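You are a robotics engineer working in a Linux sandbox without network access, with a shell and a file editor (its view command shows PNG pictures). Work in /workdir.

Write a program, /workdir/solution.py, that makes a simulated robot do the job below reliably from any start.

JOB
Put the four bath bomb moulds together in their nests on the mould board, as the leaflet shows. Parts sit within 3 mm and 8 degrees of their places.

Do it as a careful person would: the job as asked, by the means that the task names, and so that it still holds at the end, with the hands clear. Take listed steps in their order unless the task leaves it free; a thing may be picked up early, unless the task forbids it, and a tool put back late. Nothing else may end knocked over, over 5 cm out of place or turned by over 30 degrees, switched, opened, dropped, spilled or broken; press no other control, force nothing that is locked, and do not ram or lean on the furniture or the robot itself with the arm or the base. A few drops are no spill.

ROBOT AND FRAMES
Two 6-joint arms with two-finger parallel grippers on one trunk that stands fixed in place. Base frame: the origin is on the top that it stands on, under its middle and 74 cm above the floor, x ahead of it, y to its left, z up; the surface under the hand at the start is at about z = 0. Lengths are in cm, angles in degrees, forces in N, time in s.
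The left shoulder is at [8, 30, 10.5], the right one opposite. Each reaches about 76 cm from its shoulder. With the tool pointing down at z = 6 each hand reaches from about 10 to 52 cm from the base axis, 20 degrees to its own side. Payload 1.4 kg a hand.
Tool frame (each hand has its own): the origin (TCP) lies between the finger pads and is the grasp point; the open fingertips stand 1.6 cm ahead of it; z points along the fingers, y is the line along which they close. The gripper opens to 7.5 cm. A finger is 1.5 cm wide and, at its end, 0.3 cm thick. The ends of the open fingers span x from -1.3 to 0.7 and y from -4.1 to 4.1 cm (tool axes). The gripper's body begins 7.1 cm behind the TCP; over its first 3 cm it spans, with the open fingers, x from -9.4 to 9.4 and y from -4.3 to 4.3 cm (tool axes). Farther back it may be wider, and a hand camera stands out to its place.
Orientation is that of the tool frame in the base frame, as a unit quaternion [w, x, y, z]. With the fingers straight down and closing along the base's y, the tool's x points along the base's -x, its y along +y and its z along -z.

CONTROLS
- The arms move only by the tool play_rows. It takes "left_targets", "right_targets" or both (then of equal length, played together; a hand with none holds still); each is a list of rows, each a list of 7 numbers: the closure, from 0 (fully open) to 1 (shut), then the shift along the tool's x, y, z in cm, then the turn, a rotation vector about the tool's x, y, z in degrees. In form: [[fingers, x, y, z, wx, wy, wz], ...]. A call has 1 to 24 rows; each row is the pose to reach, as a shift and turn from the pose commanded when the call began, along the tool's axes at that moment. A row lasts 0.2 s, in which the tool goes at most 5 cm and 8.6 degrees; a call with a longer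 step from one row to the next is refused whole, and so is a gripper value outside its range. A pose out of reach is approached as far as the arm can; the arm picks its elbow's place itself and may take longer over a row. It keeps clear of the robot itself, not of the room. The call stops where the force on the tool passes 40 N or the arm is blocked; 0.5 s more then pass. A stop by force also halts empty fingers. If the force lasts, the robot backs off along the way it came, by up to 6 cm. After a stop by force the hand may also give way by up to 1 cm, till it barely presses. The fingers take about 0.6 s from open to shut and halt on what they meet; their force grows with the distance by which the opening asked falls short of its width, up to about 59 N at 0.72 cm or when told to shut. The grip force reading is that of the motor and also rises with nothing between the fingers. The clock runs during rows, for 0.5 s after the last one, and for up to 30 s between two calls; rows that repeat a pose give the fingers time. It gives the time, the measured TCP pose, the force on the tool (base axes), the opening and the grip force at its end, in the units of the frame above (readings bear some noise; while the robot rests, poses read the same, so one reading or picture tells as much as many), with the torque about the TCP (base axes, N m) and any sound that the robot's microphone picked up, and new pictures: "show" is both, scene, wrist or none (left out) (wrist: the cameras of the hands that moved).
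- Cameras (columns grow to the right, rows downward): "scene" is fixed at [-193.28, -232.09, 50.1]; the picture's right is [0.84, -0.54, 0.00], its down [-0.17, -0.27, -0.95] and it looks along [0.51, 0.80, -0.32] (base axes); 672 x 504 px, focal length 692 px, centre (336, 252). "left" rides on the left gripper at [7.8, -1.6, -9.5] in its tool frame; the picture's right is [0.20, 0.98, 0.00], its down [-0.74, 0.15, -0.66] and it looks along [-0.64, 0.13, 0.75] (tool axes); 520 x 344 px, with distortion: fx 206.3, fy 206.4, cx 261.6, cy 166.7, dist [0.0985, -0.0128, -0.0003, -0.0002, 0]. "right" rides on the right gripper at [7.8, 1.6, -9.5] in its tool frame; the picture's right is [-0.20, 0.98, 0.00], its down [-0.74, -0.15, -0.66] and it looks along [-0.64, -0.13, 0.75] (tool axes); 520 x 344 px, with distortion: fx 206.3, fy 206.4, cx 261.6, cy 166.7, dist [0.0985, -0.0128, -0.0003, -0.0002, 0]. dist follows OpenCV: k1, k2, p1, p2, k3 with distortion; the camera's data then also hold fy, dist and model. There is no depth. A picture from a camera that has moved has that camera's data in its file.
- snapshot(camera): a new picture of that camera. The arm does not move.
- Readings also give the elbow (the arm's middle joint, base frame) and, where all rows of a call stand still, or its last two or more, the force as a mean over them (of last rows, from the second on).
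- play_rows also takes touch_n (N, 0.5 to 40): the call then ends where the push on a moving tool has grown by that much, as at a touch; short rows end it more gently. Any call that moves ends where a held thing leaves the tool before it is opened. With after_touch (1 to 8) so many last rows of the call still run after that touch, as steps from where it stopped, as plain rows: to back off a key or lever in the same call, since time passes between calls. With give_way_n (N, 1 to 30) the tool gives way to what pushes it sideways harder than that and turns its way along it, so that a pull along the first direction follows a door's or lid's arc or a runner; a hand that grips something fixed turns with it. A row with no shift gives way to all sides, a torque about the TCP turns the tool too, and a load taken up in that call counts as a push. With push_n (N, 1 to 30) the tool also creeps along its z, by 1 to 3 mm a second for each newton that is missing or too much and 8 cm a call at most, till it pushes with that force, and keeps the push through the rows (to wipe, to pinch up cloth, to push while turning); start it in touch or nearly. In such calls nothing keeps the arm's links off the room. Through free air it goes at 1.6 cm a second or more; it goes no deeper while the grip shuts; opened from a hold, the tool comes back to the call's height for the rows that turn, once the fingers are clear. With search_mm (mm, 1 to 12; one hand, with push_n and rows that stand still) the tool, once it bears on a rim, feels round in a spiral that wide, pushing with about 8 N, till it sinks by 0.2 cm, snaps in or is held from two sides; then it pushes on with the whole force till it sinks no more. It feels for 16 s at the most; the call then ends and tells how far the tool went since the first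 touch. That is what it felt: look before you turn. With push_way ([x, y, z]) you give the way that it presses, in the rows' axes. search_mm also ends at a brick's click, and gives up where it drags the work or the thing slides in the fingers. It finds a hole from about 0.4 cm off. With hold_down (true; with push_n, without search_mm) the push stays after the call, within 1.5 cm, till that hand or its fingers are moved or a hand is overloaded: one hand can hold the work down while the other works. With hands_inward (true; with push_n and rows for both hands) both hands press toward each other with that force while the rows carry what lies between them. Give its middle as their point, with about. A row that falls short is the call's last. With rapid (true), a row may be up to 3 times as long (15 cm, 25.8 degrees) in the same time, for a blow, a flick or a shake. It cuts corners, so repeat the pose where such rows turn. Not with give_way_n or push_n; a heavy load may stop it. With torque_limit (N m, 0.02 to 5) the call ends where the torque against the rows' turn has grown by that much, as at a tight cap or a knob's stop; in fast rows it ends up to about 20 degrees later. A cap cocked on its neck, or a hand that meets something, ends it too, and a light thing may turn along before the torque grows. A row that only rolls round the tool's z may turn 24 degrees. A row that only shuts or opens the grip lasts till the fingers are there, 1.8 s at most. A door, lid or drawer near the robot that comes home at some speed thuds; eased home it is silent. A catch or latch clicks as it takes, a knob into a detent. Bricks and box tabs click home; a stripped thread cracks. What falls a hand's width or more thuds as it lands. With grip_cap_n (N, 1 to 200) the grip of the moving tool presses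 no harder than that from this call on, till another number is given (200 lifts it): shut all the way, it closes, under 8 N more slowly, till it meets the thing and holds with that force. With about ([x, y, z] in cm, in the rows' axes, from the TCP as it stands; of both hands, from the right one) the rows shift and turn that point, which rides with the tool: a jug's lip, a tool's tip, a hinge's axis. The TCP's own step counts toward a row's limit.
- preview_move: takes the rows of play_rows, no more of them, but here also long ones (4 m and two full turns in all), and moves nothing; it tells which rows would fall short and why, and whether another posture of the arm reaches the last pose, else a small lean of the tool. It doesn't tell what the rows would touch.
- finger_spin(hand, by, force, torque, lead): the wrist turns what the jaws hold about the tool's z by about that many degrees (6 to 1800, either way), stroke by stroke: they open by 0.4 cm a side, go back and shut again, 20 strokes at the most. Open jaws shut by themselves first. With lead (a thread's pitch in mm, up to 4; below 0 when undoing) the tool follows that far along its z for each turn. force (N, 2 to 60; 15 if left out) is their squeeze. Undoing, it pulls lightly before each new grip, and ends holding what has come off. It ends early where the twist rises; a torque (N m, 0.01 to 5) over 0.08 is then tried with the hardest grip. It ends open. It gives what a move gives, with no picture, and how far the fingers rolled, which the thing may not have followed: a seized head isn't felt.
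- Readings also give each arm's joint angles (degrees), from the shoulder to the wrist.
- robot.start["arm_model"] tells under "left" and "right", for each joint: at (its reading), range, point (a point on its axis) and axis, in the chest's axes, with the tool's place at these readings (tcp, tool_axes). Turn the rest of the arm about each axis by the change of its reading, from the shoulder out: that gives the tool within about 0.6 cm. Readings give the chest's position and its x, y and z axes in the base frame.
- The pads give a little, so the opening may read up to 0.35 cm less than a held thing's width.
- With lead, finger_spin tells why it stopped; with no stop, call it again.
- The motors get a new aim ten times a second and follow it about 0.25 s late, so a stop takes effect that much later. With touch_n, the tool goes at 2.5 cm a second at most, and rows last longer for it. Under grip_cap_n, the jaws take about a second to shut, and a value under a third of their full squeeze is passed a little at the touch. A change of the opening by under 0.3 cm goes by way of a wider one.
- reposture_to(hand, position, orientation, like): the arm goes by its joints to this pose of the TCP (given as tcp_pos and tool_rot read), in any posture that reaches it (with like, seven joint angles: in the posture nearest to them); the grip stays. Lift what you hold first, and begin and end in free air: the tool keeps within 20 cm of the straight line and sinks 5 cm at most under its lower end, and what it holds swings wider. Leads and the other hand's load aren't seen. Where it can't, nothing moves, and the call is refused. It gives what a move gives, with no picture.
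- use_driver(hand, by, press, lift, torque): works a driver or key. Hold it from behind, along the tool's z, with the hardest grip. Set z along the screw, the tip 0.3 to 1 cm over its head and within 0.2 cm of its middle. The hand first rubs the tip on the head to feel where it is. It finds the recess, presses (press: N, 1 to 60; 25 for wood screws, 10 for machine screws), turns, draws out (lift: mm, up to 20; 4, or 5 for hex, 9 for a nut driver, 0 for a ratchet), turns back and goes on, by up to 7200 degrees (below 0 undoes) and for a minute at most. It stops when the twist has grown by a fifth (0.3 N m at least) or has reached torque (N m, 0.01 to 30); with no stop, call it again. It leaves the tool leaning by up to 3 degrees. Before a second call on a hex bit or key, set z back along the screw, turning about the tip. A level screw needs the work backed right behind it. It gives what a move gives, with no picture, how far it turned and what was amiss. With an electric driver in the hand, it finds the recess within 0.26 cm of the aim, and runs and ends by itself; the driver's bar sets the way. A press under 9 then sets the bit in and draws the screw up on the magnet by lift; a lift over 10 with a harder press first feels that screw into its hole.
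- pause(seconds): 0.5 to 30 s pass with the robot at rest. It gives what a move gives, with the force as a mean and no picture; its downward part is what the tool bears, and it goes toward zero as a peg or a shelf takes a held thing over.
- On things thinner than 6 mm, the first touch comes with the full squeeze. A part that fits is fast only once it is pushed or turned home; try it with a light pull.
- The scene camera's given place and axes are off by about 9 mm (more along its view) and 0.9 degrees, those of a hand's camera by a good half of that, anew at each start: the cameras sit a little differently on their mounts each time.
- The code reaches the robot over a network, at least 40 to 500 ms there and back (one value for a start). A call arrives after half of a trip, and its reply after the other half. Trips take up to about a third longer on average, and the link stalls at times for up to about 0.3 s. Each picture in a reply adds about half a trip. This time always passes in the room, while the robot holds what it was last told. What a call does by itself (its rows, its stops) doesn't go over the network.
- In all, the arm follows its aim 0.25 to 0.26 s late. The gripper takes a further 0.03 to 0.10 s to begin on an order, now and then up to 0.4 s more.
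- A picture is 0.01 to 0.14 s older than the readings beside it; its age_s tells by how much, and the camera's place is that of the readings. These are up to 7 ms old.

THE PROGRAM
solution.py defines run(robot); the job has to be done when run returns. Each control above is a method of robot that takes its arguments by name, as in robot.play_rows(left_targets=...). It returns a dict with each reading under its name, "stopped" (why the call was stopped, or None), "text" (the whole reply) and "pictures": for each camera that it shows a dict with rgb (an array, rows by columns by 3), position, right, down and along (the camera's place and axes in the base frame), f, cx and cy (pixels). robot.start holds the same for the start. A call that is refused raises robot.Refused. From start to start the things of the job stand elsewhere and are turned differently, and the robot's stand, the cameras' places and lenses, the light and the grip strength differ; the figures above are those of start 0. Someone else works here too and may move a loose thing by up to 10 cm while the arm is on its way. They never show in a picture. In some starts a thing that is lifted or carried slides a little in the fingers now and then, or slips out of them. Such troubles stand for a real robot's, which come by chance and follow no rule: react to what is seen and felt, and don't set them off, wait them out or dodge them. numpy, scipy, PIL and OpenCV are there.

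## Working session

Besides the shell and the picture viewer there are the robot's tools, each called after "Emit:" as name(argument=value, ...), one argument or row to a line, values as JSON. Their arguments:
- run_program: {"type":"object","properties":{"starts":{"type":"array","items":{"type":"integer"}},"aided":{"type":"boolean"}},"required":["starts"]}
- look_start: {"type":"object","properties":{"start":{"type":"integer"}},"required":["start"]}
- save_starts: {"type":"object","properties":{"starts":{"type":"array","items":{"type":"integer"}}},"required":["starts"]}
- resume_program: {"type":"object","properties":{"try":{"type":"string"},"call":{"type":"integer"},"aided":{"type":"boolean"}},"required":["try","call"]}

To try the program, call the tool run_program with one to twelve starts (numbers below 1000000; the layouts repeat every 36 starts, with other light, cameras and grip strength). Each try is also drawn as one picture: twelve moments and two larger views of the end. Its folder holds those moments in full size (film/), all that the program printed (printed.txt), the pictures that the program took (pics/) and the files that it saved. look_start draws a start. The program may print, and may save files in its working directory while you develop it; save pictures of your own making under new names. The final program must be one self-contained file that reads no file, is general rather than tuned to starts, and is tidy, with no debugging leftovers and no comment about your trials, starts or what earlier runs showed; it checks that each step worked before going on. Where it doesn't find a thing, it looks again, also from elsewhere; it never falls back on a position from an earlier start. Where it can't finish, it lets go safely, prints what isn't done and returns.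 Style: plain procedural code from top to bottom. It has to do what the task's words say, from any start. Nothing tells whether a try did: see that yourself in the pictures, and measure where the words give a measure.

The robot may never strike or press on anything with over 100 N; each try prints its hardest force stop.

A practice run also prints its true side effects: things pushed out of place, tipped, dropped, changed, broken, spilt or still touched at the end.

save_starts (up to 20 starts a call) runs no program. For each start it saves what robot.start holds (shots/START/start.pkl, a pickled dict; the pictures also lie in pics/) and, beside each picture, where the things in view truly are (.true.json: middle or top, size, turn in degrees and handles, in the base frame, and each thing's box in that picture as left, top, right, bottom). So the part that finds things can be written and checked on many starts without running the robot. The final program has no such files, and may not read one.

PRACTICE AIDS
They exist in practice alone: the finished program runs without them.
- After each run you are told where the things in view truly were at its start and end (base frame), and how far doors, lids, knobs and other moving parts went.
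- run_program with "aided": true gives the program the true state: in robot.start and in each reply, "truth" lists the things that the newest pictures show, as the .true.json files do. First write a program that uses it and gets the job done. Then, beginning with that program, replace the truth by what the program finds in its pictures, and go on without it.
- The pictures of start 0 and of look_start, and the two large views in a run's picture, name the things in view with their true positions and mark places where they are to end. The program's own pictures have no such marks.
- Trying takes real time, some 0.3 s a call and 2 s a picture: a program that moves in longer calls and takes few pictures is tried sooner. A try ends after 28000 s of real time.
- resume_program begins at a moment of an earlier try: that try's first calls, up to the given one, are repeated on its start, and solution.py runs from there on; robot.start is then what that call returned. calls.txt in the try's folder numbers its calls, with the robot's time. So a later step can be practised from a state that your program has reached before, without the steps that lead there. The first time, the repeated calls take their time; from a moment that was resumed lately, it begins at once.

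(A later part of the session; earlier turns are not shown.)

```bash
cd /workdir/src; cat a_base.py
```

```text
"""Put the four bath bomb moulds together in their nests on the mould board.

The hand cameras find the board, the leaflet and the parts. One Kalman filter, fed by
fitting the known shapes to the picture edges, holds where they are and how each arm's
readings are off. Each part is lined up with its place by sight, lowered and checked.
Lengths are in cm, angles in radians, poses are 4 x 4 matrices.
"""
import re
from contextlib import suppress
from itertools import product
from types import SimpleNamespace as Record

import cv2
import numpy as np
from numpy import radians as rad
from scipy.spatial import ConvexHull
from scipy.spatial.transform import Rotation

HANDS = ("left", "right")
ORDER = ("star base", "heart base", "star sleeve", "heart sleeve", "hexagon cup", "round cup",
         "hexagon plunger", "round plunger", "star plunger", "heart plunger")

# The moulds, as seen from above with the board upright as in the leaflet.
HEART_HALF = np.array([(0.177, -2.159), (2.181, 0.138), (2.396, 0.754), (2.297, 1.414),
                       (1.873, 1.923), (1.241, 2.159), (0.569, 2.026)])
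NEST = {"heart": (-4.31, 4.225), "star": (4.31, 4.3), "round": (-4.31, -4.035), "hexagon": (4.32, -4.015)}
SYMMETRY = {"heart": 1, "star": 5, "round": 12, "hexagon": 6}
HUE = {"heart": (-24, 15), "star": (46, 20), "round": (184, 22), "hexagon": (-98, 22)}
HEIGHT = {"base": 1.4, "sleeve": 4.4, "cup": 4.4, "plunger": 5.4}
BOARD_TOP, RIM_TOP = 1.2, 1.7

# The two pans, which lie on either side in front of the leaflet.
PAN_FLOOR, PAN_RIM, PAN_HALF, PAN_PLACES = 0.4, 1.1, (9.75, 10.5), ((-10.5, -23.5), (-10.5, 23.5))

# The coloured drawings on the leaflet: to the left of its middle, and up along its face.
LEAFLET_TILT = rad(30)
DRAWINGS = {
    "heart": [(1.5, 26.9), (-8.8, 26.9), (6.1, 22.9), (-4.2, 22.8), (16.4, 9.3), (4.1, 11.1), (-10.3, 9.9)],
    "star": [(5.7, 26.9), (-4.8, 26.9), (2.9, 22.0), (-7.5, 21.8), (13.1, 8.5), (-0.9, 9.8), (-15.4, 9.8)],
    "round": [(-19.2, 26.9), (-13.2, 21.0), (17.6, 6.6), (5.9, 7.6), (-10.3, 4.8)],
    "hexagon": [(-15.1, 26.9), (-16.6, 20.2), (14.3, 5.8), (1.0, 6.4), (-15.4, 4.8)]}

# The arm and the gripper. A finger's y is counted outward from its pad.
UPPER_ARM, FOREARM, FOREARM_BEND, WRIST = 26.4, np.hypot(24.5, 6.0), np.arctan2(6.0, 24.5), 7.41
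TOOL_OFFSET = np.array([4.4, 0.0, 16.63])
DOWN = np.diag([-1.0, 1.0, -1.0])
JOINT_LOW, JOINT_HIGH = rad([-135, -80, 20, -88, -88, -118]), rad([135, 118, 172, 88, 88, 118])
FRICTION = rad([0.12, 0.33, 0.27, 0.2, 0.25, 0.22])
FULL_OPENING, EMPTY, GRIP_FORCE = 7.5, 0.8, 45
LEANS = (-35, -28, -20, -10, 0, 7, 14, 21, 28, 35, 42)
SIDE_LEANS = (-150, -138, -110, -90, -77, -69, -62, -55, -45, 45, 55, 65, 73, 80, 90, 110, 140, 152)
RELEASE_TILTS = ((0, 0), (12, 0.7), (21, 1.4), (30, 2.5), (90, 10), (107, 11))
FINGER_EDGES = (([(0.666, 0.416, 0.935), (0.62, 0.787, -1.065), (0.68, 2.162, -4.565)], 1),
                ([(-1.036, 0.031, 0.935), (-2.833, 0.119, -1.065), (-4.924, 0.269, -3.365)], -1))
FINGER_HULL = np.array([(0.8, -0.03, 1.8), (-0.6, -0.03, 1.8), (0.8, 0.45, 1.8), (-0.6, 0.45, 1.8),
                        (0.8, -0.03, -7), (0.8, 3.0, -5.5), (-5.3, -0.03, -3.3), (-9.6, -0.03, -6),
                        (-9.6, 3.0, -6)])
FINGER_POINTS = np.array([(0.66, 0.3, 1.6), (-0.45, 0.3, 1.6), (0.65, 0.6, 0), (-1.8, 0.4, 0.1),
                          (0.65, 1.2, -2), (-3.3, 0.6, -1.6), (0.68, 2.2, -4.5), (-4.9, 1.0, -3.4),
                          (-7.2, 1.8, -4.6), (0.68, 2.3, -6), (-4.4, 2.3, -5.4), (-9.4, 2.3, -5.6),
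                          (-9.4, 0, -5.6), (-1.9, 2.3, -5.2), (-6.9, 2.3, -5.5), (-1.6, 1.5, -3)])
BODY_BALLS = np.array([(-7.4, 2.3, -8, 2.1), (-7.4, -2.3, -8, 2.1), (-1.3, 2.3, -8, 2.1),
                       (-1.3, -2.3, -8, 2.1), (-4.4, 0, -12, 3.2), (3, 0, -11, 1.5)])

# What the filter holds for an arm: joint offsets, sag, tool offset and a passing wobble.
WOBBLE = np.r_[[0.1] * 3, rad([0.3] * 3)]
ARM_SPREAD = np.r_[rad([2.5] * 6), rad([0.8] * 3), [0.2] * 3, rad([0.4] * 3), WOBBLE]


class Trouble(Exception):
    """A step did not work out."""


class Lost(Trouble):
    """A thing is no longer where it was."""


class Impasse(Trouble):
    """A search for a thing, or for a grasp on it, came to nothing."""


class NoWay(Trouble):
    """There is no clear path to a pose."""


# ---------------------------------------------------------------- poses

def turn(axis, angle):
    """Rotation matrices about a coordinate axis."""
    R = np.zeros(np.shape(angle) + (3, 3))
    i, j = (axis + 1) % 3, (axis + 2) % 3
    R[..., axis, axis] = 1
    R[..., i, i] = R[..., j, j] = np.cos(angle)
    R[..., j, i], R[..., i, j] = np.sin(angle), -np.sin(angle)
    return R


def vector(*parts):
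    return np.stack(np.broadcast_arrays(*parts), -1)


def pose(R=np.eye(3), t=(0, 0, 0)):
    T = np.zeros(np.broadcast_shapes(np.shape(R)[:-2], np.shape(t)[:-1]) + (4, 4))
    T[..., :3, :3], T[..., :3, 3], T[..., 3, 3] = R, t, 1
    return T


def flat(x, y, z, yaw=0.0):
    return pose(turn(2, yaw), vector(x, y, z))


def inv(T):
    return np.linalg.inv(T)


def apply(T, points):
    return np.asarray(points) @ np.swapaxes(T[..., :3, :3], -1, -2) + T[..., None, :3, 3]


def nudge(d):
    """The pose of a shift and a rotation vector."""
    d = np.array(d, float)
    R = Rotation.from_rotvec(d[..., 3:].reshape(-1, 3)).as_matrix()
    return pose(R.reshape(d.shape[:-1] + (3, 3)), d[..., :3])


def twist(T):
    """The shift and the rotation vector of a pose."""
    turned = Rotation.from_matrix(T[..., :3, :3].reshape(-1, 3, 3)).as_rotvec()
    return np.concatenate([T[..., :3, 3], turned.reshape(T.shape[:-2] + (3,))], -1)


def adjoint(T):
    """Maps a small nudge before T to the same nudge after T."""
    back = inv(T)
    R = back[:3, :3]
    return np.block([[R, np.cross(back[:3, 3], R.T).T], [np.zeros((3, 3)), R]])


def wrap(angle, period=2 * np.pi):
    return (angle + period / 2) % period - period / 2


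def yaw_of(T):
    return np.arctan2(T[..., 1, 0], T[..., 0, 0])


def tilt_of(T):
    return np.arccos(np.clip(T[..., 2, 2], -1, 1))


def length(v):
    return np.linalg.norm(v, axis=-1)


# ---------------------------------------------------------------- shapes

def normals(outline):
    side = np.roll(outline, -1, 0) - outline
    return side[:, ::-1] * [1, -1] / length(side)[:, None]


def grow(outline, by):
    n = normals(outline)
    m = np.roll(n, 1, 0)
    return outline + by * (n + m) / (1 + (n * m).sum(1))[:, None]


def polygon(radius, corners):
    a = np.arange(corners) * 2 * np.pi / corners
    return radius * vector(np.cos(a), np.sin(a))


def outline_of(family):
    if family == "heart":
        return np.vstack([HEART_HALF, [(0, 1.486)], HEART_HALF[::-1] * [-1, 1]])
    if family == "star":
        ray = np.array([(2.395, -0.256), (2.395, 0.256), (1.21, 0.879)])
        return np.vstack([ray @ turn(2, rad(90 + 72 * k))[:2, :2].T for k in range(5)])
    return polygon(2.349, 24) if family == "round" else polygon(2.499, 6)


def prisms_of(name):
    """A thing as prisms: outer outline, inner outline or None, bottom, top, and the bevels there."""
    if name == "board":
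        return [(grow(outline_of(f), 0.8) + at, grow(outline_of(f), 0.46) + at, BOARD_TOP, RIM_TOP, 0, 0.09)
                for f, at in NEST.items()]
    family, kind = name.split()
    outline = outline_of(family)
    if kind == "base":
        return [(grow(outline, 0.03), None, 0, HEIGHT[kind], 0.16, 0.16)]
    if kind == "plunger":
        at = (0, 0.13 if family == "heart" else 0)
        return [(grow(outline, 0.03), None, 0, 1.8, 0.05, 0.12), (polygon(0.9, 16) + at, None, 1.8, 3.93, 0, 0),
                (polygon(1.26, 16) + at, None, 3.93, HEIGHT[kind], 0.1, 0.1)]
    outer, inner, floor = grow(outline, 0.4), grow(outline, 0.1), HEIGHT["base"]
    if kind == "sleeve":
        return [(outer, inner, 0, HEIGHT[kind], 0.03, 0.06)]
    return [(outer, None, 0, floor, 0.03, None), (outer, inner, floor, HEIGHT[kind], None, 0.06)]


def walls_of(prisms, fat=0.0):
    walls = []
    for k, (outer, inner, low, high, *_) in enumerate(prisms):
        for ring in [grow(outer, fat)] + ([] if inner is None else [grow(inner, -fat)]):
            walls += [(*a, *b, low, high + fat, k) for a, b in zip(ring, np.roll(ring, -1, 0))]
    return np.array(walls)


def make_shape(name):
    """Points along a thing's edges, each with its direction, its two faces' normals and its bevel."""
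    prisms, rows = prisms_of(name), []
    for outer, inner, low, high, low_bevel, high_bevel in prisms:
        for ring in [outer] + ([] if inner is None else [inner[::-1]]):
            faces = np.c_[normals(ring), np.zeros(len(ring))]
            for i, (a, b) in enumerate(zip(ring, np.roll(ring, -1, 0))):
                edges = [((*a, low), (*b, low), (0, 0, -1), low_bevel),
                         ((*a, high), (*b, high), (0, 0, 1), high_bevel)]
                if ring is outer and np.cross(faces[i - 1], faces[i])[2] > 0:
                    edges.append(((*a, low), (*a, high), faces[i - 1], 0))
                for start, end, other, bevel in (edge for edge in edges if edge[3] is not None):
                    way = np.subtract(end, start)
                    count = max(1, round(length(way) / 0.3))
                    rows += [(start + way * (k + 0.5) / count, way / length(way), faces[i], other,
                              (bevel, inner is not None, ring is not outer)) for k in range(count)]
    points, ways, face, other, notes = np.array(rows, float).transpose(1, 0, 2)
    return Record(prisms=prisms, points=points, ways=ways, face=face, other=other, bevel=notes[:, :1],
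                  thin=notes[:, 1] > 0, hollow=notes[:, 2] > 0,
                  walls=walls_of(prisms), fat_walls=walls_of(prisms, 0.12))


SHAPES = {name: make_shape(name) for name in ("board",) + ORDER}


def family_of(name):
    return name.split()[0]


def kind_of(name):
    return name.split()[-1]


def kin_of(name):
    return [other for other in ORDER if family_of(other) == family_of(name)]


def period_of(name):
    return 2 * np.pi / SYMMETRY.get(family_of(name), 1)


def middle_of(name):
    return flat(0, 0, HEIGHT[kind_of(name)] / 2)


def flips_of(name):
    """Bases and sleeves are the same either way up."""
    over = middle_of(name) @ pose(turn(1, np.pi)) @ inv(middle_of(name))
    return [np.eye(4)] + [over] * (kind_of(name) in ("base", "sleeve"))


def holder_of(name):
    """The part that another one goes over or into, if any."""
    family, kind = name.split()
    tube = family + (" sleeve" if family + " sleeve" in ORDER else " cup")
    return {"sleeve": family + " base", "plunger": tube}.get(kind)


def seat_of(name):
    """A part's place in the board's frame, and how high above it the part begins to engage."""
    rest, entry = 0, HEIGHT["base"] if kind_of(name) == "sleeve" else RIM_TOP - BOARD_TOP
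    if kind_of(name) == "plunger":
        rest, entry = HEIGHT["base"], HEIGHT["sleeve"] - HEIGHT["base"]
    return flat(*NEST[family_of(name)], BOARD_TOP + rest), entry


def hidden_by_walls(walls, eye, points):
    """Which points have a solid made of these walls between them and the eye."""
    d = eye - points
    side = walls[:, 2:4] - walls[:, :2]
    ax, ay = walls[:, 0] - points[:, :1], walls[:, 1] - points[:, 1:2]
    den = d[:, :1] * side[:, 1] - d[:, 1:2] * side[:, 0] + 1e-12
    t, s = (ax * side[:, 1] - ay * side[:, 0]) / den, (ax * d[:, 1:2] - ay * d[:, :1]) / den
    z, meets, near = points[:, 2:] + t * d[:, 2:], (s >= 0) & (s < 1), 0.03 / length(d)
    hidden = (meets & (t > near[:, None]) & (t < 1) & (z > walls[:, 4]) & (z < walls[:, 5])).any(1)
    for k in np.unique(walls[:, 6]):
        own = walls[:, 6] == k
        for level in walls[own][0, 4:6]:
            cap = (level - points[:, 2]) / (d[:, 2] + 1e-12)
            inside = (meets[:, own] & (t[:, own] > cap[:, None])).sum(1) % 2 == 1
            hidden |= (cap > near) & (cap < 1) & inside
    return hidden


def hidden_by_hull(corners, eye, points):
    """Which points have the convex hull of these corners between them and the eye."""
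    planes = ConvexHull(corners).equations
    start = planes[:, :3] @ eye + planes[:, 3]
    rate = (points - eye) @ planes[:, :3].T + 1e-12
    t = -start / rate
    return np.where(rate < 0, t, 0).max(1) < np.where(rate > 0, t, 1).min(1)


def box_corners(low, high):
    return np.array(list(product(*zip(low, high))), float)


def on_fingers(points, opening):
    """Points given for one finger, on both fingers in the tool frame."""
    one = points + vector(0, np.divide(opening, 2), 0)[..., None, :]
    return np.concatenate([one, one * (1, -1, 1)], -2)


def hidden_by_gripper(opening, eye, points):
    hulls = np.split(on_fingers(FINGER_HULL, opening), 2) + [box_corners((-10, -5, -20), (1, 5, -5.6))]
    return np.any([hidden_by_hull(hull, eye, points) for hull in hulls], 0)


def leaflet_boxes():
    """The leaflet's prop, its card and the press beside it, as convex corner sets in the leaflet's frame."""
    prop = [(x, y, z) for y in (-17, 17) for x, z in ((0, 0), (15.3, 26.5), (19.6, 26.5), (19.6, 0))]
    card = [(x + back, y, z) for y in (-21, 21) for x, z in ((0, 0), (15.3, 26.5)) for back in (0, 1.8)]
    return [np.array(prop), np.array(card), box_corners((-8.4, 43, 0), (13, 150, 8)),
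            box_corners((-2, 41.5, 0), (10, 150, 29))]


# ---------------------------------------------------------------- the arms

def hand_pose(position, yaw, lean):
    """Fingers down and closing level, leaning forward, with the camera looking along yaw."""
    return pose(turn(2, yaw) @ turn(1, -np.asarray(lean)) @ DOWN, position)


def arm_points(arm, q):
    """Shoulder, elbow, wrist joint and roll centre, and the tool's pose, for joint angles."""
    swing, shoulder, elbow, wrist, side, roll = np.moveaxis(q, -1, 0)

    def along(pitch):
        return vector(np.sin(pitch) * np.cos(swing), np.sin(pitch) * np.sin(swing), np.cos(pitch))

    points = [arm.base + 2 * along(np.pi / 2)]
    for link, pitch in ((UPPER_ARM, shoulder), (FOREARM, shoulder + elbow - FOREARM_BEND),
                        (WRIST, shoulder + elbow + wrist)):
        points.append(points[-1] + link * along(pitch))
    R = turn(2, swing) @ turn(1, pitch - np.pi) @ turn(0, side) @ turn(2, roll) @ DOWN
    return points, pose(R, points[-1] + R @ TOOL_OFFSET)


def forward(arm, q):
    return arm_points(arm, q)[1]


def inverse(arm, T):
    """Joint angles for tool poses. Out of reach, the elbow comes out beyond its limit."""
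    R = T[..., :3, :3]
    centre = T[..., :3, 3] - R @ TOOL_OFFSET - arm.base
    swing = np.arctan2(centre[..., 1], centre[..., 0])
    M = turn(2, -swing) @ R @ DOWN
    pitch = np.arctan2(M[..., 0, 2], M[..., 2, 2]) + np.pi
    out = length(centre[..., :2]) - 2 - WRIST * np.sin(pitch)
    up = centre[..., 2] - WRIST * np.cos(pitch)
    bend = np.arccos(np.clip((out ** 2 + up ** 2 - UPPER_ARM ** 2 - FOREARM ** 2)
                             / (2 * UPPER_ARM * FOREARM), -1, 1))
    shoulder = np.arctan2(out, up) - np.arctan2(FOREARM * np.sin(bend), UPPER_ARM + FOREARM * np.cos(bend))
    elbow = bend + FOREARM_BEND
    return vector(swing, shoulder, elbow, pitch - shoulder - elbow,
                  -np.arcsin(np.clip(M[..., 1, 2], -1, 1)), np.arctan2(M[..., 1, 0], M[..., 1, 1]))


def joint_error(arm, q, errors):
    """How far the joints stand from their readings: fixed offsets, and sag under the hand's weight."""
    points, T = arm_points(arm, q)
    weight = apply(T, [(-4, 0, -15)])[..., 0, :]
    outward = vector(np.cos(q[..., 0]), np.sin(q[..., 0]), 0)
    levers = vector(*[((weight - p) * outward).sum(-1) / 30 for p in points[:3]])
    sag = errors[..., 6:9] * levers
    return errors[..., :6] + vector(0, sag[..., 0], sag[..., 1], sag[..., 2], 0, 0)


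def true_tool(arm, q, errors):
    """Where the tool truly is at these joint readings."""
    return forward(arm, q + joint_error(arm, q, errors)) @ nudge(errors[..., 9:15] + errors[..., 15:21])


def joints_for(S, arm, T):
    """The joint readings at which the tool truly is at T."""
    errors = S.state[arm.slot]
    q = inverse(arm, T @ inv(nudge(errors[9:15] + errors[15:21])))
    return q - joint_error(arm, q - errors[:6], errors)


def tool_now(S, arm):
    return true_tool(arm, arm.q, S.state[arm.slot])
```

```bash
cd /workdir/src; sed -n 1,360p b_see.py
```

```text
# ---------------------------------------------------------------- what is known

def new_world(robot):
    """The arms, and a filter with room for each arm's errors and each thing's pose."""
    S = Record(robot=robot, arms={}, things={}, slots={}, views=[], leaflet=None, pans=[], done=[],
               failed=[], shunned=[], lost=set(), astray=set(), slack=0.0)
    for k, name in enumerate(SHAPES):
        S.slots[name] = slice(42 + 6 * k, 48 + 6 * k)
    S.state = np.zeros(42 + 6 * len(SHAPES))
    S.cov = np.diag(np.r_[ARM_SPREAD, ARM_SPREAD, np.zeros(6 * len(SHAPES))] ** 2)
    for k, hand in enumerate(HANDS):
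        picture = robot.start["pictures"][hand]
        base = np.add(robot.start["arm_model"][hand]["point"][0], robot.start["chest position"])
        base[2] = robot.start["chest position"][2]
        lens = Record(focal=np.array([picture["f"], picture["fy"]]), dist=np.array(picture["dist"], float),
                      centre=np.array([picture["cx"], picture["cy"]]), size=picture["rgb"].shape[1::-1])
        lens.rays = pixel_rays(lens)
        arm = Record(hand=hand, base=base, slot=slice(21 * k, 21 * k + 21), lens=lens, held=None,
                     closure=0.0, sag=np.zeros(6), in_step=False)
        take_readings(arm, robot.start)
        axes = np.array([picture["right"], picture["down"], picture["along"]]).T
        arm.mount = inv(forward(arm, arm.q)) @ pose(Rotation.from_matrix(axes).as_matrix(), picture["position"])
        arm.aim = arm.seen_at = arm.q
        S.arms[hand] = arm
    return S


def take_readings(arm, reply):
    w, x, y, z = reply[arm.hand + "_tool_rot"]
    arm.q = inverse(arm, pose(Rotation.from_quat([x, y, z, w]).as_matrix(), reply[arm.hand + "_tcp_pos"]))
    arm.opening = reply[arm.hand + "_grip_width"]


def set_thing(S, name, on, T, spread):
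    """Note a thing at T in the frame of what it is on: the table, the board or a hand."""
    slot = S.slots[name]
    S.things[name] = Record(on=on, T=T)
    S.state[slot], S.cov[slot], S.cov[:, slot] = 0, 0, 0
    loosen(S, name, spread)


def loosen(S, name, spread):
    """Add doubt to a thing's pose: across, up, in tilt and in yaw (cm and degrees)."""
    across, up, tilt, yaw = spread
    yaw *= family_of(name) != "round"
    S.cov[S.slots[name], S.slots[name]] += np.diag(np.r_[across, across, up, rad([tilt, tilt, yaw])] ** 2)


def own_pose(S, name, state=None):
    return S.things[name].T @ nudge((S.state if state is None else state)[S.slots[name]])


def where(S, name, state=None):
    """A thing's pose in the base frame."""
    on, state = S.things[name].on, S.state if state is None else state
    if on in HANDS:
        under = true_tool(S.arms[on], S.arms[on].q, state[S.arms[on].slot])
    else:
        under = own_pose(S, "board", state) if on == "board" else np.eye(4)
    return under @ own_pose(S, name, state)


def centre_of(S, name):
    return (where(S, name) @ middle_of(name))[:3, 3]


def fade_wobble(S, arm, q):
    """The wobble that the last picture showed holds only near the posture it was taken in."""
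    keep = np.exp(-length(q - arm.seen_at) / 0.5 - 0.02)
    slot = slice(arm.slot.stop - 6, arm.slot.stop)
    S.state[slot] *= keep
    S.cov[slot] *= keep
    S.cov[:, slot] *= keep
    S.cov[slot, slot] += np.diag(WOBBLE ** 2) * (1 - keep ** 2)
    arm.seen_at = q


def camera_pose(S, view, state=None):
    arm = view.arm
    return true_tool(arm, view.q, (S.state if state is None else state)[..., arm.slot]) @ arm.mount


# ---------------------------------------------------------------- pictures

def pixels(lens, points):
    """Where points in the camera's frame show in its picture."""
    xy = points[..., :2] / np.maximum(points[..., 2:], 0.01)
    r2 = np.minimum((xy ** 2).sum(-1, keepdims=True), 3.5)
    return np.clip(lens.centre + lens.focal * xy * (1 + lens.dist[0] * r2 + lens.dist[1] * r2 ** 2), -3e3, 3e3)


def pixel_rays(lens):
    bent = (vector(*np.meshgrid(*map(np.arange, lens.size))) - lens.centre) / lens.focal
    xy = bent
    for _ in range(12):
        r2 = (xy ** 2).sum(-1, keepdims=True)
        xy = bent / (1 + lens.dist[0] * r2 + lens.dist[1] * r2 ** 2)
    return vector(xy[..., 0], xy[..., 1], 1.0).astype(np.float32)


def in_frame(lens, uv, border):
    return ((uv > border) & (uv < np.subtract(lens.size, border + 1))).all(-1)


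def sample(image, uv):
    uv = np.asarray(uv, np.float32)
    return cv2.remap(image, uv[..., 0], uv[..., 1], cv2.INTER_LINEAR)


def mask_of(lens, test):
    """A picture's mask from a test on a coarse grid of its rays."""
    rays = lens.rays[1::3, 1::3]
    coarse = test(rays.reshape(-1, 3)).reshape(rays.shape[:2]).astype(np.uint8)
    return cv2.resize(coarse, lens.size, interpolation=cv2.INTER_NEAREST) > 0


def gripper_mask(arm, opening):
    return mask_of(arm.lens, lambda rays: hidden_by_gripper(opening, arm.mount[:3, 3], apply(arm.mount, 50 * rays)))


def make_view(arm, picture):
    """A picture, white-balanced, with each pixel's colour as a point on the hue plane."""
    view = Record(arm=arm, q=arm.q, opening=arm.opening, rgb=picture["rgb"], free=~gripper_mask(arm, arm.opening))
    image = cv2.GaussianBlur(view.rgb.astype(np.float32), (0, 0), 0.6)
    shown = image[view.free][::7]
    bright = shown[shown.min(1) >= np.percentile(shown.min(1), 40)]
    view.image = image * np.float32(190 / np.maximum(np.median(bright, 0), 1))
    r, g, b = np.moveaxis((view.image + 8) / (view.image.sum(2, keepdims=True) + 24), 2, 0)
    view.chroma = vector((2 * r - g - b) / 6 ** 0.5, (g - b) / 2 ** 0.5).astype(np.float32)
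    return view


def colour_mask(view, family, strength=0.055):
    hue, tolerance = rad(HUE[family])
    chroma = cv2.GaussianBlur(view.chroma, (0, 0), 0.7)
    near = abs(wrap(np.arctan2(chroma[..., 1], chroma[..., 0]) - hue)) < tolerance
    return near & (length(chroma) > strength) & (view.image.max(2) > 30)


def across_edges(image, uv, normal, reach):
    """The picture along short lines across edge points, in half pixels."""
    steps = np.arange(-reach - 1, reach + 1.1, 0.5)
    return steps[1:-1], sample(image, uv[:, None] + normal[:, None] * steps[:, None])


def strongest(steps, strength, reach):
    """Offset and height of the best peak in each row, nearer ones preferred."""
    peaks = np.zeros_like(strength)
    middle = strength[:, 1:-1]
    peaks[:, 1:-1] = middle * ((middle >= strength[:, :-2]) & (middle > strength[:, 2:]))
    j = np.clip((peaks * np.exp(-(steps / reach) ** 2)).argmax(1), 1, len(steps) - 2)
    i = np.arange(len(j))
    a, b, c = strength[i, j - 1], strength[i, j], strength[i, j + 1]
    return steps[j] + 0.5 * np.clip(0.5 * (a - c) / np.minimum(a - 2 * b + c, -1e-6), -1, 1), peaks[i, j]


def edge_lines(lens, C, points, ways, outward):
    """Edge points in the picture, with normals that point off the thing."""
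    uv = pixels(lens, apply(C, points))
    normal = (pixels(lens, apply(C, points + 0.01 * ways)) - uv)[:, ::-1] * [1, -1]
    normal /= length(normal)[:, None] + 1e-9
    off = pixels(lens, apply(C, points + 0.01 * outward)) - uv
    return uv, normal * np.where((normal * off).sum(1) < 0, -1, 1)[:, None]


def edge_errors(lens, C, points, found, normal):
    """Distances of edge points from the edges found, and their slopes for a nudge of the thing."""
    moved = C @ nudge(np.vstack([np.zeros(6), 1e-4 * np.eye(6)]))
    errors = ((pixels(lens, apply(moved, points)) - found) * normal).sum(-1)
    return errors[0], (errors[1:] - errors[0]).T / 1e-4


def fit_mount(arm, views):
    """Find how the camera sits on the gripper from the outlines of the open fingers."""
    rows = [(np.add(a, s * np.subtract(b, a)), np.subtract(b, a), (0, side, 0)) for line, side in FINGER_EDGES
            for a, b in zip(line, line[1:]) for s in np.linspace(0.05, 0.95, 12)]
    points, ways, outward = np.array(rows).transpose(1, 0, 2)
    points, ways, outward = on_fingers(points, FULL_OPENING), on_fingers(ways, 0), on_fingers(outward, 0)
    image = np.mean([view.image.max(2) for view in views], 0)
    given = C = inv(arm.mount)
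    prior = np.diag(np.r_[[0.5] * 3, [0.008] * 3] ** -2.0)
    for reach in (24, 24, 16, 16, 10, 10, 6, 6, 4, 4, 3, 3, 2, 2):
        uv, normal = edge_lines(arm.lens, C, points, ways, outward)
        steps, shade = across_edges(image, uv, normal, reach)
        offset, strength = strongest(steps, np.maximum(shade[:, 2:] - shade[:, :-2], 0), reach)
        for _ in range(2):
            error, J = edge_errors(arm.lens, C, points, uv + normal * offset[:, None], normal)
            J = J @ adjoint(C)
            weight = np.clip((strength - 5) / 15, 0, 1) / (1 + (error / (0.3 * reach)) ** 2) / (0.5 * reach) ** 2
            pull = J.T @ (weight * error) + prior @ twist(C @ inv(given))
            C = nudge(-np.linalg.solve(J.T @ (J * weight[:, None]) + prior, pull)) @ C
    arm.mount = inv(C)


# ---------------------------------------------------------------- fitting known shapes

def in_camera(S, view, name, state=None):
    if S.things[name].on == view.arm.hand:
        return inv(view.arm.mount) @ own_pose(S, name, state)
    return inv(camera_pose(S, view, state)) @ where(S, name, state)


def visible_edges(S, view, name, state):
    """A thing's edge points in sight: their places, directions and outward ways, and which are on its outline."""
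    shape, C, arm = SHAPES[name], in_camera(S, view, name, state), view.arm
    eye = inv(C)[:3, 3]
    a, b = (((eye - shape.points) * face).sum(1) > 0 for face in (shape.face, shape.other))
    seen = apply(C, shape.points)
    crease = a & b & (shape.ways[:, 2] == 0) & ~shape.thin
    k = np.flatnonzero(((a != b) | crease) & (seen[:, 2] > 1) & in_frame(arm.lens, pixels(arm.lens, seen), 6))
    outward = shape.face + shape.other
    k = k[~hidden_by_walls(shape.walls, eye, shape.points[k] + 0.004 * outward[k])]
    k = k[~hidden_by_gripper(view.opening, arm.mount[:3, 3], apply(arm.mount, seen[k]))]
    if name != "board" and S.things[name].on == "table":
        camera = camera_pose(S, view, state)
        k = k[~hidden_by_scenery(S, camera[:3, 3], apply(camera, seen[k]))]
    for other in S.things:
        if other == name or (other == "board" and S.things[name].on != "board"):
            continue
        D = in_camera(S, view, other, state)
        middle = apply(D, [(0, 0, 2.5)])[0]
        if other == "board" or (length(np.cross(seen[k], middle)) < 4.5 * length(seen[k])).any():
            k = k[~hidden_by_walls(SHAPES[other].fat_walls, inv(D)[:3, 3], apply(inv(D), seen[k]))]
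    beyond = eye + 3 * (shape.points[k] + 0.02 * outward[k] - eye)
    outline = (a[k] != b[k]) & ~hidden_by_walls(shape.walls, eye, beyond)
    if name == "board":
        if any(thing.on != "table" for thing in S.things.values()):
            outline &= ~shape.hollow[k] | (shape.other[k, 2] < 0)
        k, outline = k[outline], outline[outline]
    on_cap = (a[k] != b[k]) & (a[k] == (((eye - shape.points[k]) * outward[k]).sum(1) > 0))
    points = shape.points[k] - shape.bevel[k] * np.where(on_cap[:, None], shape.face[k], shape.other[k])
    return Record(points=points, ways=shape.ways[k], outward=outward[k], outline=outline,
                  hollow=shape.hollow[k] & ~outline, blur=shape.bevel[k, 0] * ~outline)


def match_edges(view, name, C, edges, reach):
    """Look across a thing's edges for dark rims, for its colour's border or, close by, for any step."""
    uv, normal = edge_lines(view.arm.lens, C, edges.points, edges.ways, edges.outward)
    steps, shade = across_edges(view.image, uv, normal, reach)
    change = shade[:, 2:] - shade[:, :-2]
    if name == "board":
        strength = np.maximum(change.mean(2) - 6, 0)
    else:
        hue = rad(HUE[family_of(name)][0])
        colour = across_edges(view.chroma, uv, normal, reach + 1)[1] @ [np.cos(hue), np.sin(hue)]
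        if reach > 3:
            strength = 500 * np.maximum(colour[:, 2:-4] - colour[:, 4:-2], 0) * edges.outline[:, None]
        else:
            border = np.clip((colour[:, :-6] - colour[:, 6:]) / (0.4 * abs(colour[:, :-6]) + 0.02), 0.3, 1)
            strength = length(change) / 1.7 * np.where(edges.outline[:, None], border, 1)
            strength *= ~edges.hollow[:, None] | (change.sum(2) < 0)
    offset, strength = strongest(steps, strength, reach)
    offset += edges.outline * (0.26 if name == "board" else 0.45)
    return uv + normal * offset[:, None], normal, np.clip((strength - 2.5) / 7, 0, 1)


def state_slopes(S, view, name, state, camera_slopes):
    """How a thing's pose as the camera sees it changes with the filter's state."""
    slopes, on = np.zeros((6, len(state))), S.things[name].on
    slopes[:, S.slots[name]] = np.eye(6)
    if on == "board":
        slopes[:, S.slots["board"]] = adjoint(own_pose(S, name, state))
    if on != view.arm.hand:
        slopes[:, view.arm.slot] = -adjoint(in_camera(S, view, name, state)) @ camera_slopes
    return slopes


def fit_edges(S, view, names, reaches, start=None):
    """An iterated Kalman update on the things' edges. It changes nothing yet.

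    Gives the new state and covariance, how surprising they are, and for each thing
    the number of edge points in sight and the share of them that fit.
    """
    lens, state = view.arm.lens, S.state if start is None else start
    varied = S.state + 1e-4 * np.eye(len(state))[view.arm.slot]
    camera_slopes = twist(inv(camera_pose(S, view)) @ camera_pose(S, view, varied)).T / 1e-4
    for step, reach in enumerate(reaches):
        if step in (0, len(reaches) - 3):
            edges = {name: visible_edges(S, view, name, state) for name in names}
            fits = {name: (0, 0.0) for name in names}
        found = {name: match_edges(view, name, in_camera(S, view, name, state), edges[name], reach)
                 for name in names if len(edges[name].points) > 8}
        for _ in range(2):
            A, g = np.zeros_like(S.cov), np.zeros_like(state)
            for name, (spots, normal, sure) in found.items():
                points = edges[name].points
                C = in_camera(S, view, name, state)
                error, J = edge_errors(lens, C, points, spots, normal)
                weight = sure / (1 + (error / (0.25 * reach)) ** 2) / (0.3 * reach) ** 2
                weight *= min(1, 100 / (sure.sum() + 1))
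                slopes = state_slopes(S, view, name, state, camera_slopes)
                A += slopes.T @ (J.T @ (J * weight[:, None])) @ slopes
                g -= slopes.T @ (J.T @ (weight * error))
                close = abs(error) < 0.6 + (5 + 70 * edges[name].blur) / length(C[:3, 3])
                fits[name] = (len(points), float(np.mean(close & (sure > 0.2))))
            spread = np.eye(len(state)) + A @ S.cov
            pull = np.linalg.solve(spread, g + A @ (state - S.state))
            state = S.state + S.cov @ pull
    cov = np.linalg.solve(spread.T, S.cov)
    return Record(state=state, cov=(cov + cov.T) / 2, surprise=pull @ S.cov @ pull, fits=fits)


def fits_well(name, fit):
    count, share = fit.fits[name]
    return count >= 25 and share >= 0.55


def observe(S, view, names, reaches=(5, 3, 3, 2, 2)):
    """Update the filter with those of the things that show where they are expected. Gives their names."""
    fade_wobble(S, view.arm, view.q)
    names, loosened = [name for name in names if name in S.things], False
    while names:
        fit = fit_edges(S, view, names, reaches)
        poor = [name for name in names if not fits_well(name, fit)]
        if not loosened and (fit.surprise > 30 or any(fit.fits[name][0] >= 25 for name in poor)):
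            loosened, before = True, S.cov.copy()
            for name in names:
                loosen(S, name, (0.2, 0.2, 3, 4) if S.things[name].on in HANDS else (0.2, 0, 0, 2))
        elif poor:
            names = [name for name in names if name not in poor]
        else:
            S.state, S.cov = fit.state, fit.cov
            return names
    if loosened:
        S.cov = before
    return []


# ---------------------------------------------------------------- finding things

def hidden_by_scenery(S, eye, points):
    back = inv(S.leaflet)
    return np.any([hidden_by_hull(corners, apply(back, [eye])[0], apply(back, points))
                   for corners in leaflet_boxes()], 0)


def from_above(S, view, image, xs, ys, z):
    """A picture laid out on a level plane, with the mask of the cells that it shows."""
    points = apply(inv(camera_pose(S, view)), vector(*np.meshgrid(xs, ys), z))
    uv = pixels(view.arm.lens, points)
    shown = (sample(view.free.astype(np.uint8), uv) > 0) & (points[..., 2] > 1) & (length(points) < 55)
    return sample(image, uv), shown


def dark_lines(view, width):
    """How much, from 0 to 1, each pixel lies in a dark line of less than this width."""
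    dark = cv2.morphologyEx(view.image.max(2), cv2.MORPH_BLACKHAT, np.ones((width, width), np.uint8))
    return np.minimum(dark / 4 / width, 1)


def board_guesses(S, view):
    """Poses at which the dark nest rims, and the parts in them, would match the picture best."""
    cell, half = 0.4, 24
    xs, ys = np.arange(-5, 68, cell), np.arange(-85, 70, cell)
    rims = [SHAPES["board"].points[SHAPES["board"].other[:, 2] > 0]]
    rims += [apply(flat(*at, 0), np.c_[grow(outline_of(f), by), outline_of(f)[:, 0]])
             for f, at in NEST.items() for by in (-0.5, -1.0, 1.7)]
    layers = [(dark_lines(view, 15), RIM_TOP, rims[0], np.vstack(rims[1:]))]
```

```bash
cd /workdir/src; sed -n 361,705p b_see.py
```

```text
    for family in sorted({family_of(name) for name, thing in S.things.items() if thing.on == "board"}):
        top = max(own_pose(S, name)[2, 3] + min(HEIGHT[kind_of(name)], 4.4) for name, thing in S.things.items()
                  if thing.on == "board" and family_of(name) == family and kind_of(name) != "plunger")
        ring = np.c_[polygon(1.4, 12) + NEST[family], np.zeros(12)]
        layers.append((0.25 * colour_mask(view, family).astype(np.float32), top - 0.5, ring, None))
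    maps = [np.multiply(*from_above(S, view, image, xs, ys, z)) for image, z, _, _ in layers]
    rows, columns = np.nonzero(maps[0])
    if len(rows) < 100:
        return []
    crop = np.s_[max(rows.min() - 5, 0):rows.max() + 5, max(columns.min() - 5, 0):columns.max() + 5]
    maps = [cv2.GaussianBlur(layer[crop], (0, 0), 1.0) for layer in maps]
    guesses = []
    for yaw in rad(np.arange(0, 360, 6)):
        score = 0
        for layer, (_, _, plus, minus) in zip(maps, layers):
            kernel = np.zeros((2 * half + 1, 2 * half + 1), np.float32)
            for points, sign in ((plus, 1), (minus, -1)):
                if points is not None:
                    at = np.clip(np.round(points @ turn(2, yaw).T / cell).astype(int) + half, 0, 2 * half)
                    np.add.at(kernel, (at[:, 1], at[:, 0]), sign / len(points))
            score = score + cv2.filter2D(layer, -1, kernel, borderType=cv2.BORDER_CONSTANT)
        i, j = np.unravel_index(score.argmax(), score.shape)
        guesses.append((score[i, j], flat(xs[crop[1]][j], ys[crop[0]][i], 0, yaw)))
    guesses.sort(key=lambda guess: -guess[0])
    distinct = []
    for score, T in guesses:
        if score > 0.1 and all(length(twist(inv(T) @ other) * [1, 1, 1, 1, 1, 8]) > 2.5 for other in distinct):
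            distinct.append(T)
    return distinct[:5]


def locate(S, view, name, guesses, reaches, least_share, least_count=25):
    """Fit a thing from each guess (on, pose, spread) and note the best fit, if it is good.

    Where the thing has not moved since it was last seen, this also sharpens the arm's errors.
    """
    fade_wobble(S, view.arm, view.q)
    before, best = (S.things, S.state, S.cov), None
    for on, T, spread in guesses:
        S.things, S.state, S.cov = (kept.copy() for kept in before)
        set_thing(S, name, on, T, spread)
        fit = fit_edges(S, view, [name], reaches)
        count, share = fit.fits[name]
        if count >= least_count and share > least_share and fit.surprise < 35:
            least_share, best = share, (S.things, fit.state, fit.cov)
            C = in_camera(S, view, name, fit.state)
            if share > 0.9:
                break
    S.things, S.state, S.cov = before
    if best is None:
        return False
    if name in S.things and S.things[name].on == best[0][name].on:
        change = inv(in_camera(S, view, name)) @ C
        rest = 0 if family_of(name) == "round" else wrap(yaw_of(change), period_of(name))
        alike = flat(0, 0, 0, rest - yaw_of(change))
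        start = S.state.copy()
        start[S.slots[name]] = twist(nudge(start[S.slots[name]]) @ change @ alike)
        if length(change[:3, 3]) < 8 and abs(rest) < 0.3:
            fit = fit_edges(S, view, [name], (3, 2, 2), start)
            if fit.fits[name][1] > least_share - 0.1 and fit.surprise < 25:
                S.state, S.cov = fit.state, fit.cov
                return True
    S.things, S.state, S.cov = best
    return True


def find_board(S, view):
    bare = not any(thing.on == "board" for thing in S.things.values())
    guesses = [("table", T, (3, 0.03, 0.05, 8)) for T in board_guesses(S, view)]
    return locate(S, view, "board", guesses, (10, 8, 6, 4, 3, 2, 2), 0.85 if bare else 0.75, 170 if bare else 80)


def level_grid(xs, ys, yaws):
    x, y, yaw = np.reshape(np.meshgrid(xs, ys, yaws), (3, -1))
    return flat(x, y, 0, yaw)


def best_pose(S, views, marks, poses, handicaps=0):
    """Among and near these poses, the one that puts its points on their marks best, and its score.

    A mark is a set of points and, for each picture, a map of where they should show.
    """
    for step in (0.8, 0.5, 0.25, 0):
        scores = -handicaps
        for points, maps in marks:
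            marked, shown = 0, 0.3
            for view, image in zip(views, maps):
                uv = pixels(view.arm.lens, apply(inv(camera_pose(S, view)) @ poses, points))
                marked, shown = marked + sample(image * view.free, uv), shown + sample(np.float32(view.free), uv)
            scores = scores + (marked / shown).sum(1)
        best, steps, handicaps = poses[scores.argmax()], np.arange(-3, 4) * step, 0
        poses = best @ level_grid(steps, steps, steps / 20)
    return best, scores.max()


def find_leaflet(S):
    """Find the leaflet by its coloured drawings. Its frame is at the middle of its foot."""
    views, marks = [view for view in S.views if camera_pose(S, view)[0, 2] > 0.2], []
    for family, spots in DRAWINGS.items():
        left, up = np.transpose(spots)
        marks.append((vector(up * np.sin(LEAFLET_TILT), left, up * np.cos(LEAFLET_TILT)),
                      [cv2.GaussianBlur(np.float32(colour_mask(view, family, 0.04)), (0, 0), 3) for view in views]))
    poses = level_grid(np.arange(28, 56, 1.5), np.arange(-60, 45, 1.2), 0) if S.leaflet is None else S.leaflet[None]
    best, score = best_pose(S, views, marks, poses)
    if score > 3.5:
        S.leaflet = best
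    return score > 3.5


def find_pan(S, views, guess):
    """Fit the rim of a pan to the dark lines in pictures. Where it does not show, the guess stands."""
    side = vector(np.linspace(-0.9, 0.9, 10), 1.0)
    rim = np.c_[np.vstack([side, -side, side[:, ::-1], -side[:, ::-1]]) * PAN_HALF, np.full(40, PAN_RIM - 0.2)]
    maps = []
    for view in views:
        camera = camera_pose(S, view)
        on_board = mask_of(view.arm.lens, lambda rays: abs(apply(
            inv(where(S, "board")), on_level(camera, rays, BOARD_TOP))[:, :2]).max(1) < 9.3)
        maps.append((cv2.GaussianBlur(dark_lines(view, 9), (0, 0), 2) - 0.15) * ~on_board)
    moves = level_grid(np.arange(-14, 15) * 0.7, np.arange(-14, 15) * 0.7, rad([-8, -4, 0, 4, 8]))
    best, score = best_pose(S, views, [(rim, maps)], guess @ moves, length(twist(moves) * [1, 1, 1, 1, 1, 8]) / 2)
    return best if score > 1.5 else guess


def off_rim(pan, points):
    """How far points are outside the rim of a pan; below 0 inside."""
    return (abs(apply(inv(pan), points)[..., :2]) - PAN_HALF).max(-1)


def silhouette(lens, name, C, origin=(0, 0), size=None):
    mask = np.zeros((size or lens.size)[::-1], np.uint8)
    for outer, _, low, high, *_ in SHAPES[name].prisms:
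        rings = vector(outer[:, 0], outer[:, 1], np.array([[low], [high]]))
        uv = np.int32(8 * (pixels(lens, apply(C, rings)) - origin))
        for ring in uv:
            cv2.fillPoly(mask, [ring], 1, shift=3)
        for side in np.stack([uv[0], uv[1], np.roll(uv[1], 1, 0), np.roll(uv[0], 1, 0)], 1):
            cv2.fillConvexPoly(mask, side, 1, shift=3)
    return mask > 0


def find_blobs(S, view, family, known=(), level=2.0):
    """Patches of a family's colour at about a level, apart from the parts that are held, seated or known."""
    lens, camera = view.arm.lens, camera_pose(S, view)
    free = view.free & ~mask_of(lens, lambda rays: hidden_by_scenery(S, camera[:3, 3], on_level(camera, rays, level)))
    for name, thing in S.things.items():
        if name != "board" and (thing.on == view.arm.hand or name in S.done or name in known):
            C, margin = in_camera(S, view, name), 5 if thing.on != "table" else 9
            if C[2, 3] > 3:
                free &= cv2.dilate(silhouette(lens, name, C).astype(np.uint8), np.ones((margin, margin))) == 0
    mask = cv2.morphologyEx((colour_mask(view, family) & free).astype(np.uint8), cv2.MORPH_CLOSE, np.ones((3, 3)))
    for other in HUE:
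        if other != family:
            free &= ~colour_mask(view, other)
    blobs = []
    for contour in cv2.findContours(mask, cv2.RETR_EXTERNAL, cv2.CHAIN_APPROX_SIMPLE)[0]:
        if cv2.contourArea(contour) > 100:
            filled = cv2.drawContours(np.zeros_like(mask), [contour], -1, 1, -1)
            filled = cv2.morphologyEx(filled, cv2.MORPH_OPEN, np.ones((3, 3))) > 0
            if filled.sum() > 100:
                blobs.append(make_blob(view, camera, filled, free, level))
    return [blob for blob in blobs if blob.reach < 60 and 3 < blob.area < 70]


def make_blob(view, camera, mask, free, level):
    """A patch cut out of a picture, with the mask of where it could have shown and how whole it is."""
    lens, (x, y, w, h) = view.arm.lens, cv2.boundingRect(mask.astype(np.uint8))
    pad = max(w, h) // 2
    window = np.s_[y:y + h + 2 * pad, x:x + w + 2 * pad]
    blob = Record(view=view, camera=camera, origin=(x - pad, y - pad), ray=lens.rays[mask].mean(0),
                  mask=np.pad(mask, pad)[window], free=np.pad(free | mask, pad)[window],
                  rays=np.pad(lens.rays, ((pad, pad), (pad, pad), (0, 0)), "edge")[window])
    blob.whole = blob.free[cv2.dilate(blob.mask.astype(np.uint8), np.ones((5, 5))) > blob.mask].mean()
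    blob.at = on_level(camera, blob.ray[None], level)[0]
    blob.reach = length(blob.at - camera[:3, 3])
    blob.area = mask.sum() * (blob.reach / lens.focal[0]) ** 2 / length(blob.ray) ** 3
    return blob


def draw_on(blob, name, T):
    """What would show of a part at T in a blob's window: its mask, the share of it and the overlap."""
    drawn = silhouette(blob.view.arm.lens, name, inv(blob.camera) @ T, blob.origin, blob.mask.shape[::-1])
    shown = drawn & blob.free
    return shown, shown.sum() / (drawn.sum() + 1), (shown & blob.mask).sum() / (shown | blob.mask).sum()


def on_level(camera, rays, z):
    """Where rays of a camera meet a level plane; those that miss it end far off."""
    ways = rays @ camera[:3, :3].T
    return camera[:3, 3] + ways * ((z - camera[2, 3]) / np.minimum(ways[:, 2], -0.05))[:, None]


def match_upright(blob, name):
    """How well an upright part covers a blob at each turn: a list of (overlap, pose), the best first."""
    camera, period, matches = blob.camera, period_of(name), []
    height = (PAN_FLOOR + HEIGHT[kind_of(name)]) / 2
    aim, middle = (on_level(camera, blob.ray[None], z)[0] for z in (0.0, height))
    for yaw in np.arange(0, period - 0.01, rad(12 + 20 * (period < 0.6))):
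        for _ in range(3 if matches else 5):
            T = flat(*middle, yaw) @ inv(middle_of(name))
            shown, share, overlap = draw_on(blob, name, T)
            if shown.sum() < 20:
                return sorted(matches, key=lambda match: -match[0])
            way = middle - camera[:3, 3]
            way += (aim - on_level(camera, blob.rays[shown].mean(0)[None], 0.0)[0]) * -way[2] / camera[2, 3]
            scale = np.sqrt(shown.sum() / blob.mask.sum()) * (1 - 0.5 / np.sqrt(blob.mask.sum()))
            level = np.clip(camera[2, 3] + scale * way[2], height - 1.0, height + 1.5)
            middle = camera[:3, 3] + way * (level - camera[2, 3]) / way[2]
        if share > 0.6:
            matches.append((overlap, T))
    return sorted(matches, key=lambda match: -match[0])


def find_parts(S, view, wanted, least_whole=0.5):
    """Look for upright loose parts in a picture and note those found. Gives their names."""
    found, camera = [], camera_pose(S, view)
    wanted = [name for name in wanted if name not in S.done and name not in S.astray]
    for family in sorted({family_of(name) for name in wanted}):
        loose = [name for name in kin_of(family) if name not in S.done and name != view.arm.held]
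        offers = []
        for blob in find_blobs(S, view, family):
            if blob.whole < least_whole:
                continue
            matches = {name: match_upright(blob, name) for name in loose}
            best = max([match[0][0] for match in matches.values() if match], default=0)
            offers += [(match[0][0], name, match, blob) for name, match in matches.items()
                       if match and match[0][0] > max(0.74, best - 0.02) and name in wanted]
        taken = []
        for best, name, matches, blob in sorted(offers, key=lambda offer: -offer[0]):
            if name in found or any(blob is other for other in taken):
                continue
            poses = []
            for overlap, T in matches:
                if overlap > best - 0.04 and all(abs(wrap(yaw_of(T) - yaw_of(other), period_of(name)))
                                                 > rad(20) for other in poses):
                    way = apply(T, [(0, 0, 2)])[0] - camera[:3, 3]
                    poses.append(pose(t=way * (PAN_FLOOR / 2 - T[2, 3]) / way[2]) @ T)
            guesses = [("table", T, (1.5, 0.22, 0.1, 12)) for T in poses[:3]]
            if locate(S, view, name, guesses, (6, 5, 4, 3, 2, 2), 0.58, 35):
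                found.append(name)
                taken.append(blob)
    return found


def find_in_seat(S, view, name):
    """Look whether a part has come to stand in its seat."""
    guesses = [("board", seat_of(name)[0], (0.12, 0.3, 2, 3))]
    ready = holder_of(name) in S.done or not holder_of(name)
    return ready and locate(S, view, name, guesses, (4, 3, 2, 2), 0.72, 50)


def find_stray(S, view, name, spot):
    """Of the patches of a part's colour that no other part accounts for, the one nearest to a spot."""
    blobs = find_blobs(S, view, family_of(name), [other for other in kin_of(name) if other != name], spot[2])
    return min(blobs, key=lambda blob: length(blob.at - spot), default=None)


def meeting_point(eyes, points):
    """The point nearest to the lines from the eyes through the points."""
    ways = np.subtract(points, eyes) / length(np.subtract(points, eyes))[:, None]
    across = 1.003 * np.eye(3) - ways[:, :, None] * ways[:, None]
    return np.linalg.solve(across.sum(0), np.einsum("kij,kj->i", across, points))


def stances_of(name):
    """Poses of a part about its middle that cover all the ways it can lie."""
    tilts = (0, 22, 45, 68, 90) + (107, 130, 155, 180) * (len(flips_of(name)) == 1)
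    return [pose(turn(2, heading) @ turn(1, tilt) @ turn(2, roll)) @ inv(middle_of(name)) for tilt in rad(tilts)
            for heading in np.linspace(0, 2 * np.pi, int(1 + 19 * np.sin(tilt)), endpoint=False)
            for roll in np.linspace(0, period_of(name), int(np.ceil(period_of(name) / rad(31))), endpoint=False)]


def match_stances(blobs, name):
    """How well a part covers its blobs from several sides in each stance: (overlap, pose), the best first."""
    eyes, matches = [blob.camera[:3, 3] for blob in blobs], []
    centre = meeting_point(eyes, [blob.at for blob in blobs])
    for stance in stances_of(name):
        middles, overlaps = [centre] * len(blobs), [0] * len(blobs)
        for _, (k, blob) in product(range(3), enumerate(blobs)):
            shown, share, overlaps[k] = draw_on(blob, name, pose(t=middles[k]) @ stance)
            if share > 0.1:
                depth = (centre - eyes[k]) @ blob.camera[:3, 2]
                middles[k] = middles[k] + blob.camera[:3, :3] @ (blob.ray - blob.rays[shown].mean(0)) * depth
        matches.append((np.mean(overlaps), pose(t=meeting_point(eyes, middles)) @ stance))
    return sorted(matches, key=lambda match: -match[0])


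def right_way_round(S, view, name):
    """Evidence, from -1 to 1, that a cup's end in sight is as expected: darker inside the rim only if open."""
    C, outline = in_camera(S, view, name), outline_of(family_of(name))
    rings = np.array([grow(outline, 0.22), grow(outline, -0.3)])
    rings = np.hstack([rings + s * (np.roll(rings, 1, 1) - rings) for s in (0.25, 0.5, 0.75)])
    for z, sign in ((0, -1), (HEIGHT["cup"], 1)):
        eye = inv(C)[:3, 3] - (0, 0, z)
        uv = pixels(view.arm.lens, apply(C, vector(rings[..., 0], rings[..., 1], z)))
        rim, inside = sample(view.image.mean(2), uv) + 5
        shown = sample(view.free.astype(np.uint8), uv).all(0)
        if sign * eye[2] > 0.2 * length(eye) and shown.mean() > 0.3:
            return sign * np.clip(np.median(abs(np.log(inside / rim))[shown]) / 0.1 - 1.8, -1, 1)
    return 0


def fit_stance(S, views, name, T):
    """Fit a part's edges in several pictures: its pose, the points that fit, those in sight and a score."""
    before, slot = (S.things, S.state, S.cov), S.slots[name]
    S.things, S.state, S.cov = (kept.copy() for kept in before)
    for reaches, spread in (((8, 6, 4, 3, 3), (0.5, 0.5, 8, 10)), ((5, 3, 2, 2), (0.1, 0.1, 1.5, 1.5))):
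        set_thing(S, name, "table", T, spread)
        good = count = evidence = 0
        for view in views:
            loosen(S, name, (0.2, 0.2, 0.5, 0.5))
            fit = fit_edges(S, view, [name], reaches)
            S.state[slot], S.cov[slot, slot] = fit.state[slot], fit.cov[slot, slot]
            good, count = good + np.prod(fit.fits[name]), count + fit.fits[name][0]
            evidence += right_way_round(S, view, name) if kind_of(name) == "cup" else 0
        T = where(S, name)
    S.things, S.state, S.cov = before
    return T, good, count, good - 0.6 * count + 20 * evidence


def cocked_poses(S, name):
    """Poses of a part that has caught on the way into its seat."""
    seat, entry = seat_of(name)
    return [where(S, "board") @ seat @ flat(0, 0, entry + 0.8 - tilt, heading) @ pose(turn(1, tilt))
            @ flat(0, 0, -0.8, -heading) for tilt, count in ((0, 1), (rad(16), 6), (rad(32), 10))
            for heading in np.arange(count) * 2 * np.pi / count]


def find_stance(S, name, views, blobs, guesses):
    """Work out from pictures from several sides how a part lies, and note it."""
    matches = [T for overlap, T in match_stances(blobs, name)[:18] if overlap > 0.6] if len(blobs) > 1 else []
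    fits = [fit_stance(S, views, name, T) for T in matches + guesses]
    T, good, count, _ = max(fits, key=lambda fit: fit[3], default=(None, 0, 0, 0))
    if good < max(0.5 * count, 60):
        return False
    T = min((T @ flip for flip in flips_of(name)), key=tilt_of)
    board = where(S, "board")
    if length((T @ middle_of(name) - board @ seat_of(name)[0])[:2, 3]) < 2.5:
        set_thing(S, name, "board", inv(board) @ T, (0.3, 0.3, 2, 2))
    else:
        set_thing(S, name, "table", T, (0.3, 0.3, 2, 2))
    S.astray.add(name)
    if tilt_of(T) < rad(4) and T[2, 3] < PAN_FLOOR + 0.4:
        S.astray.remove(name)
    return True
```

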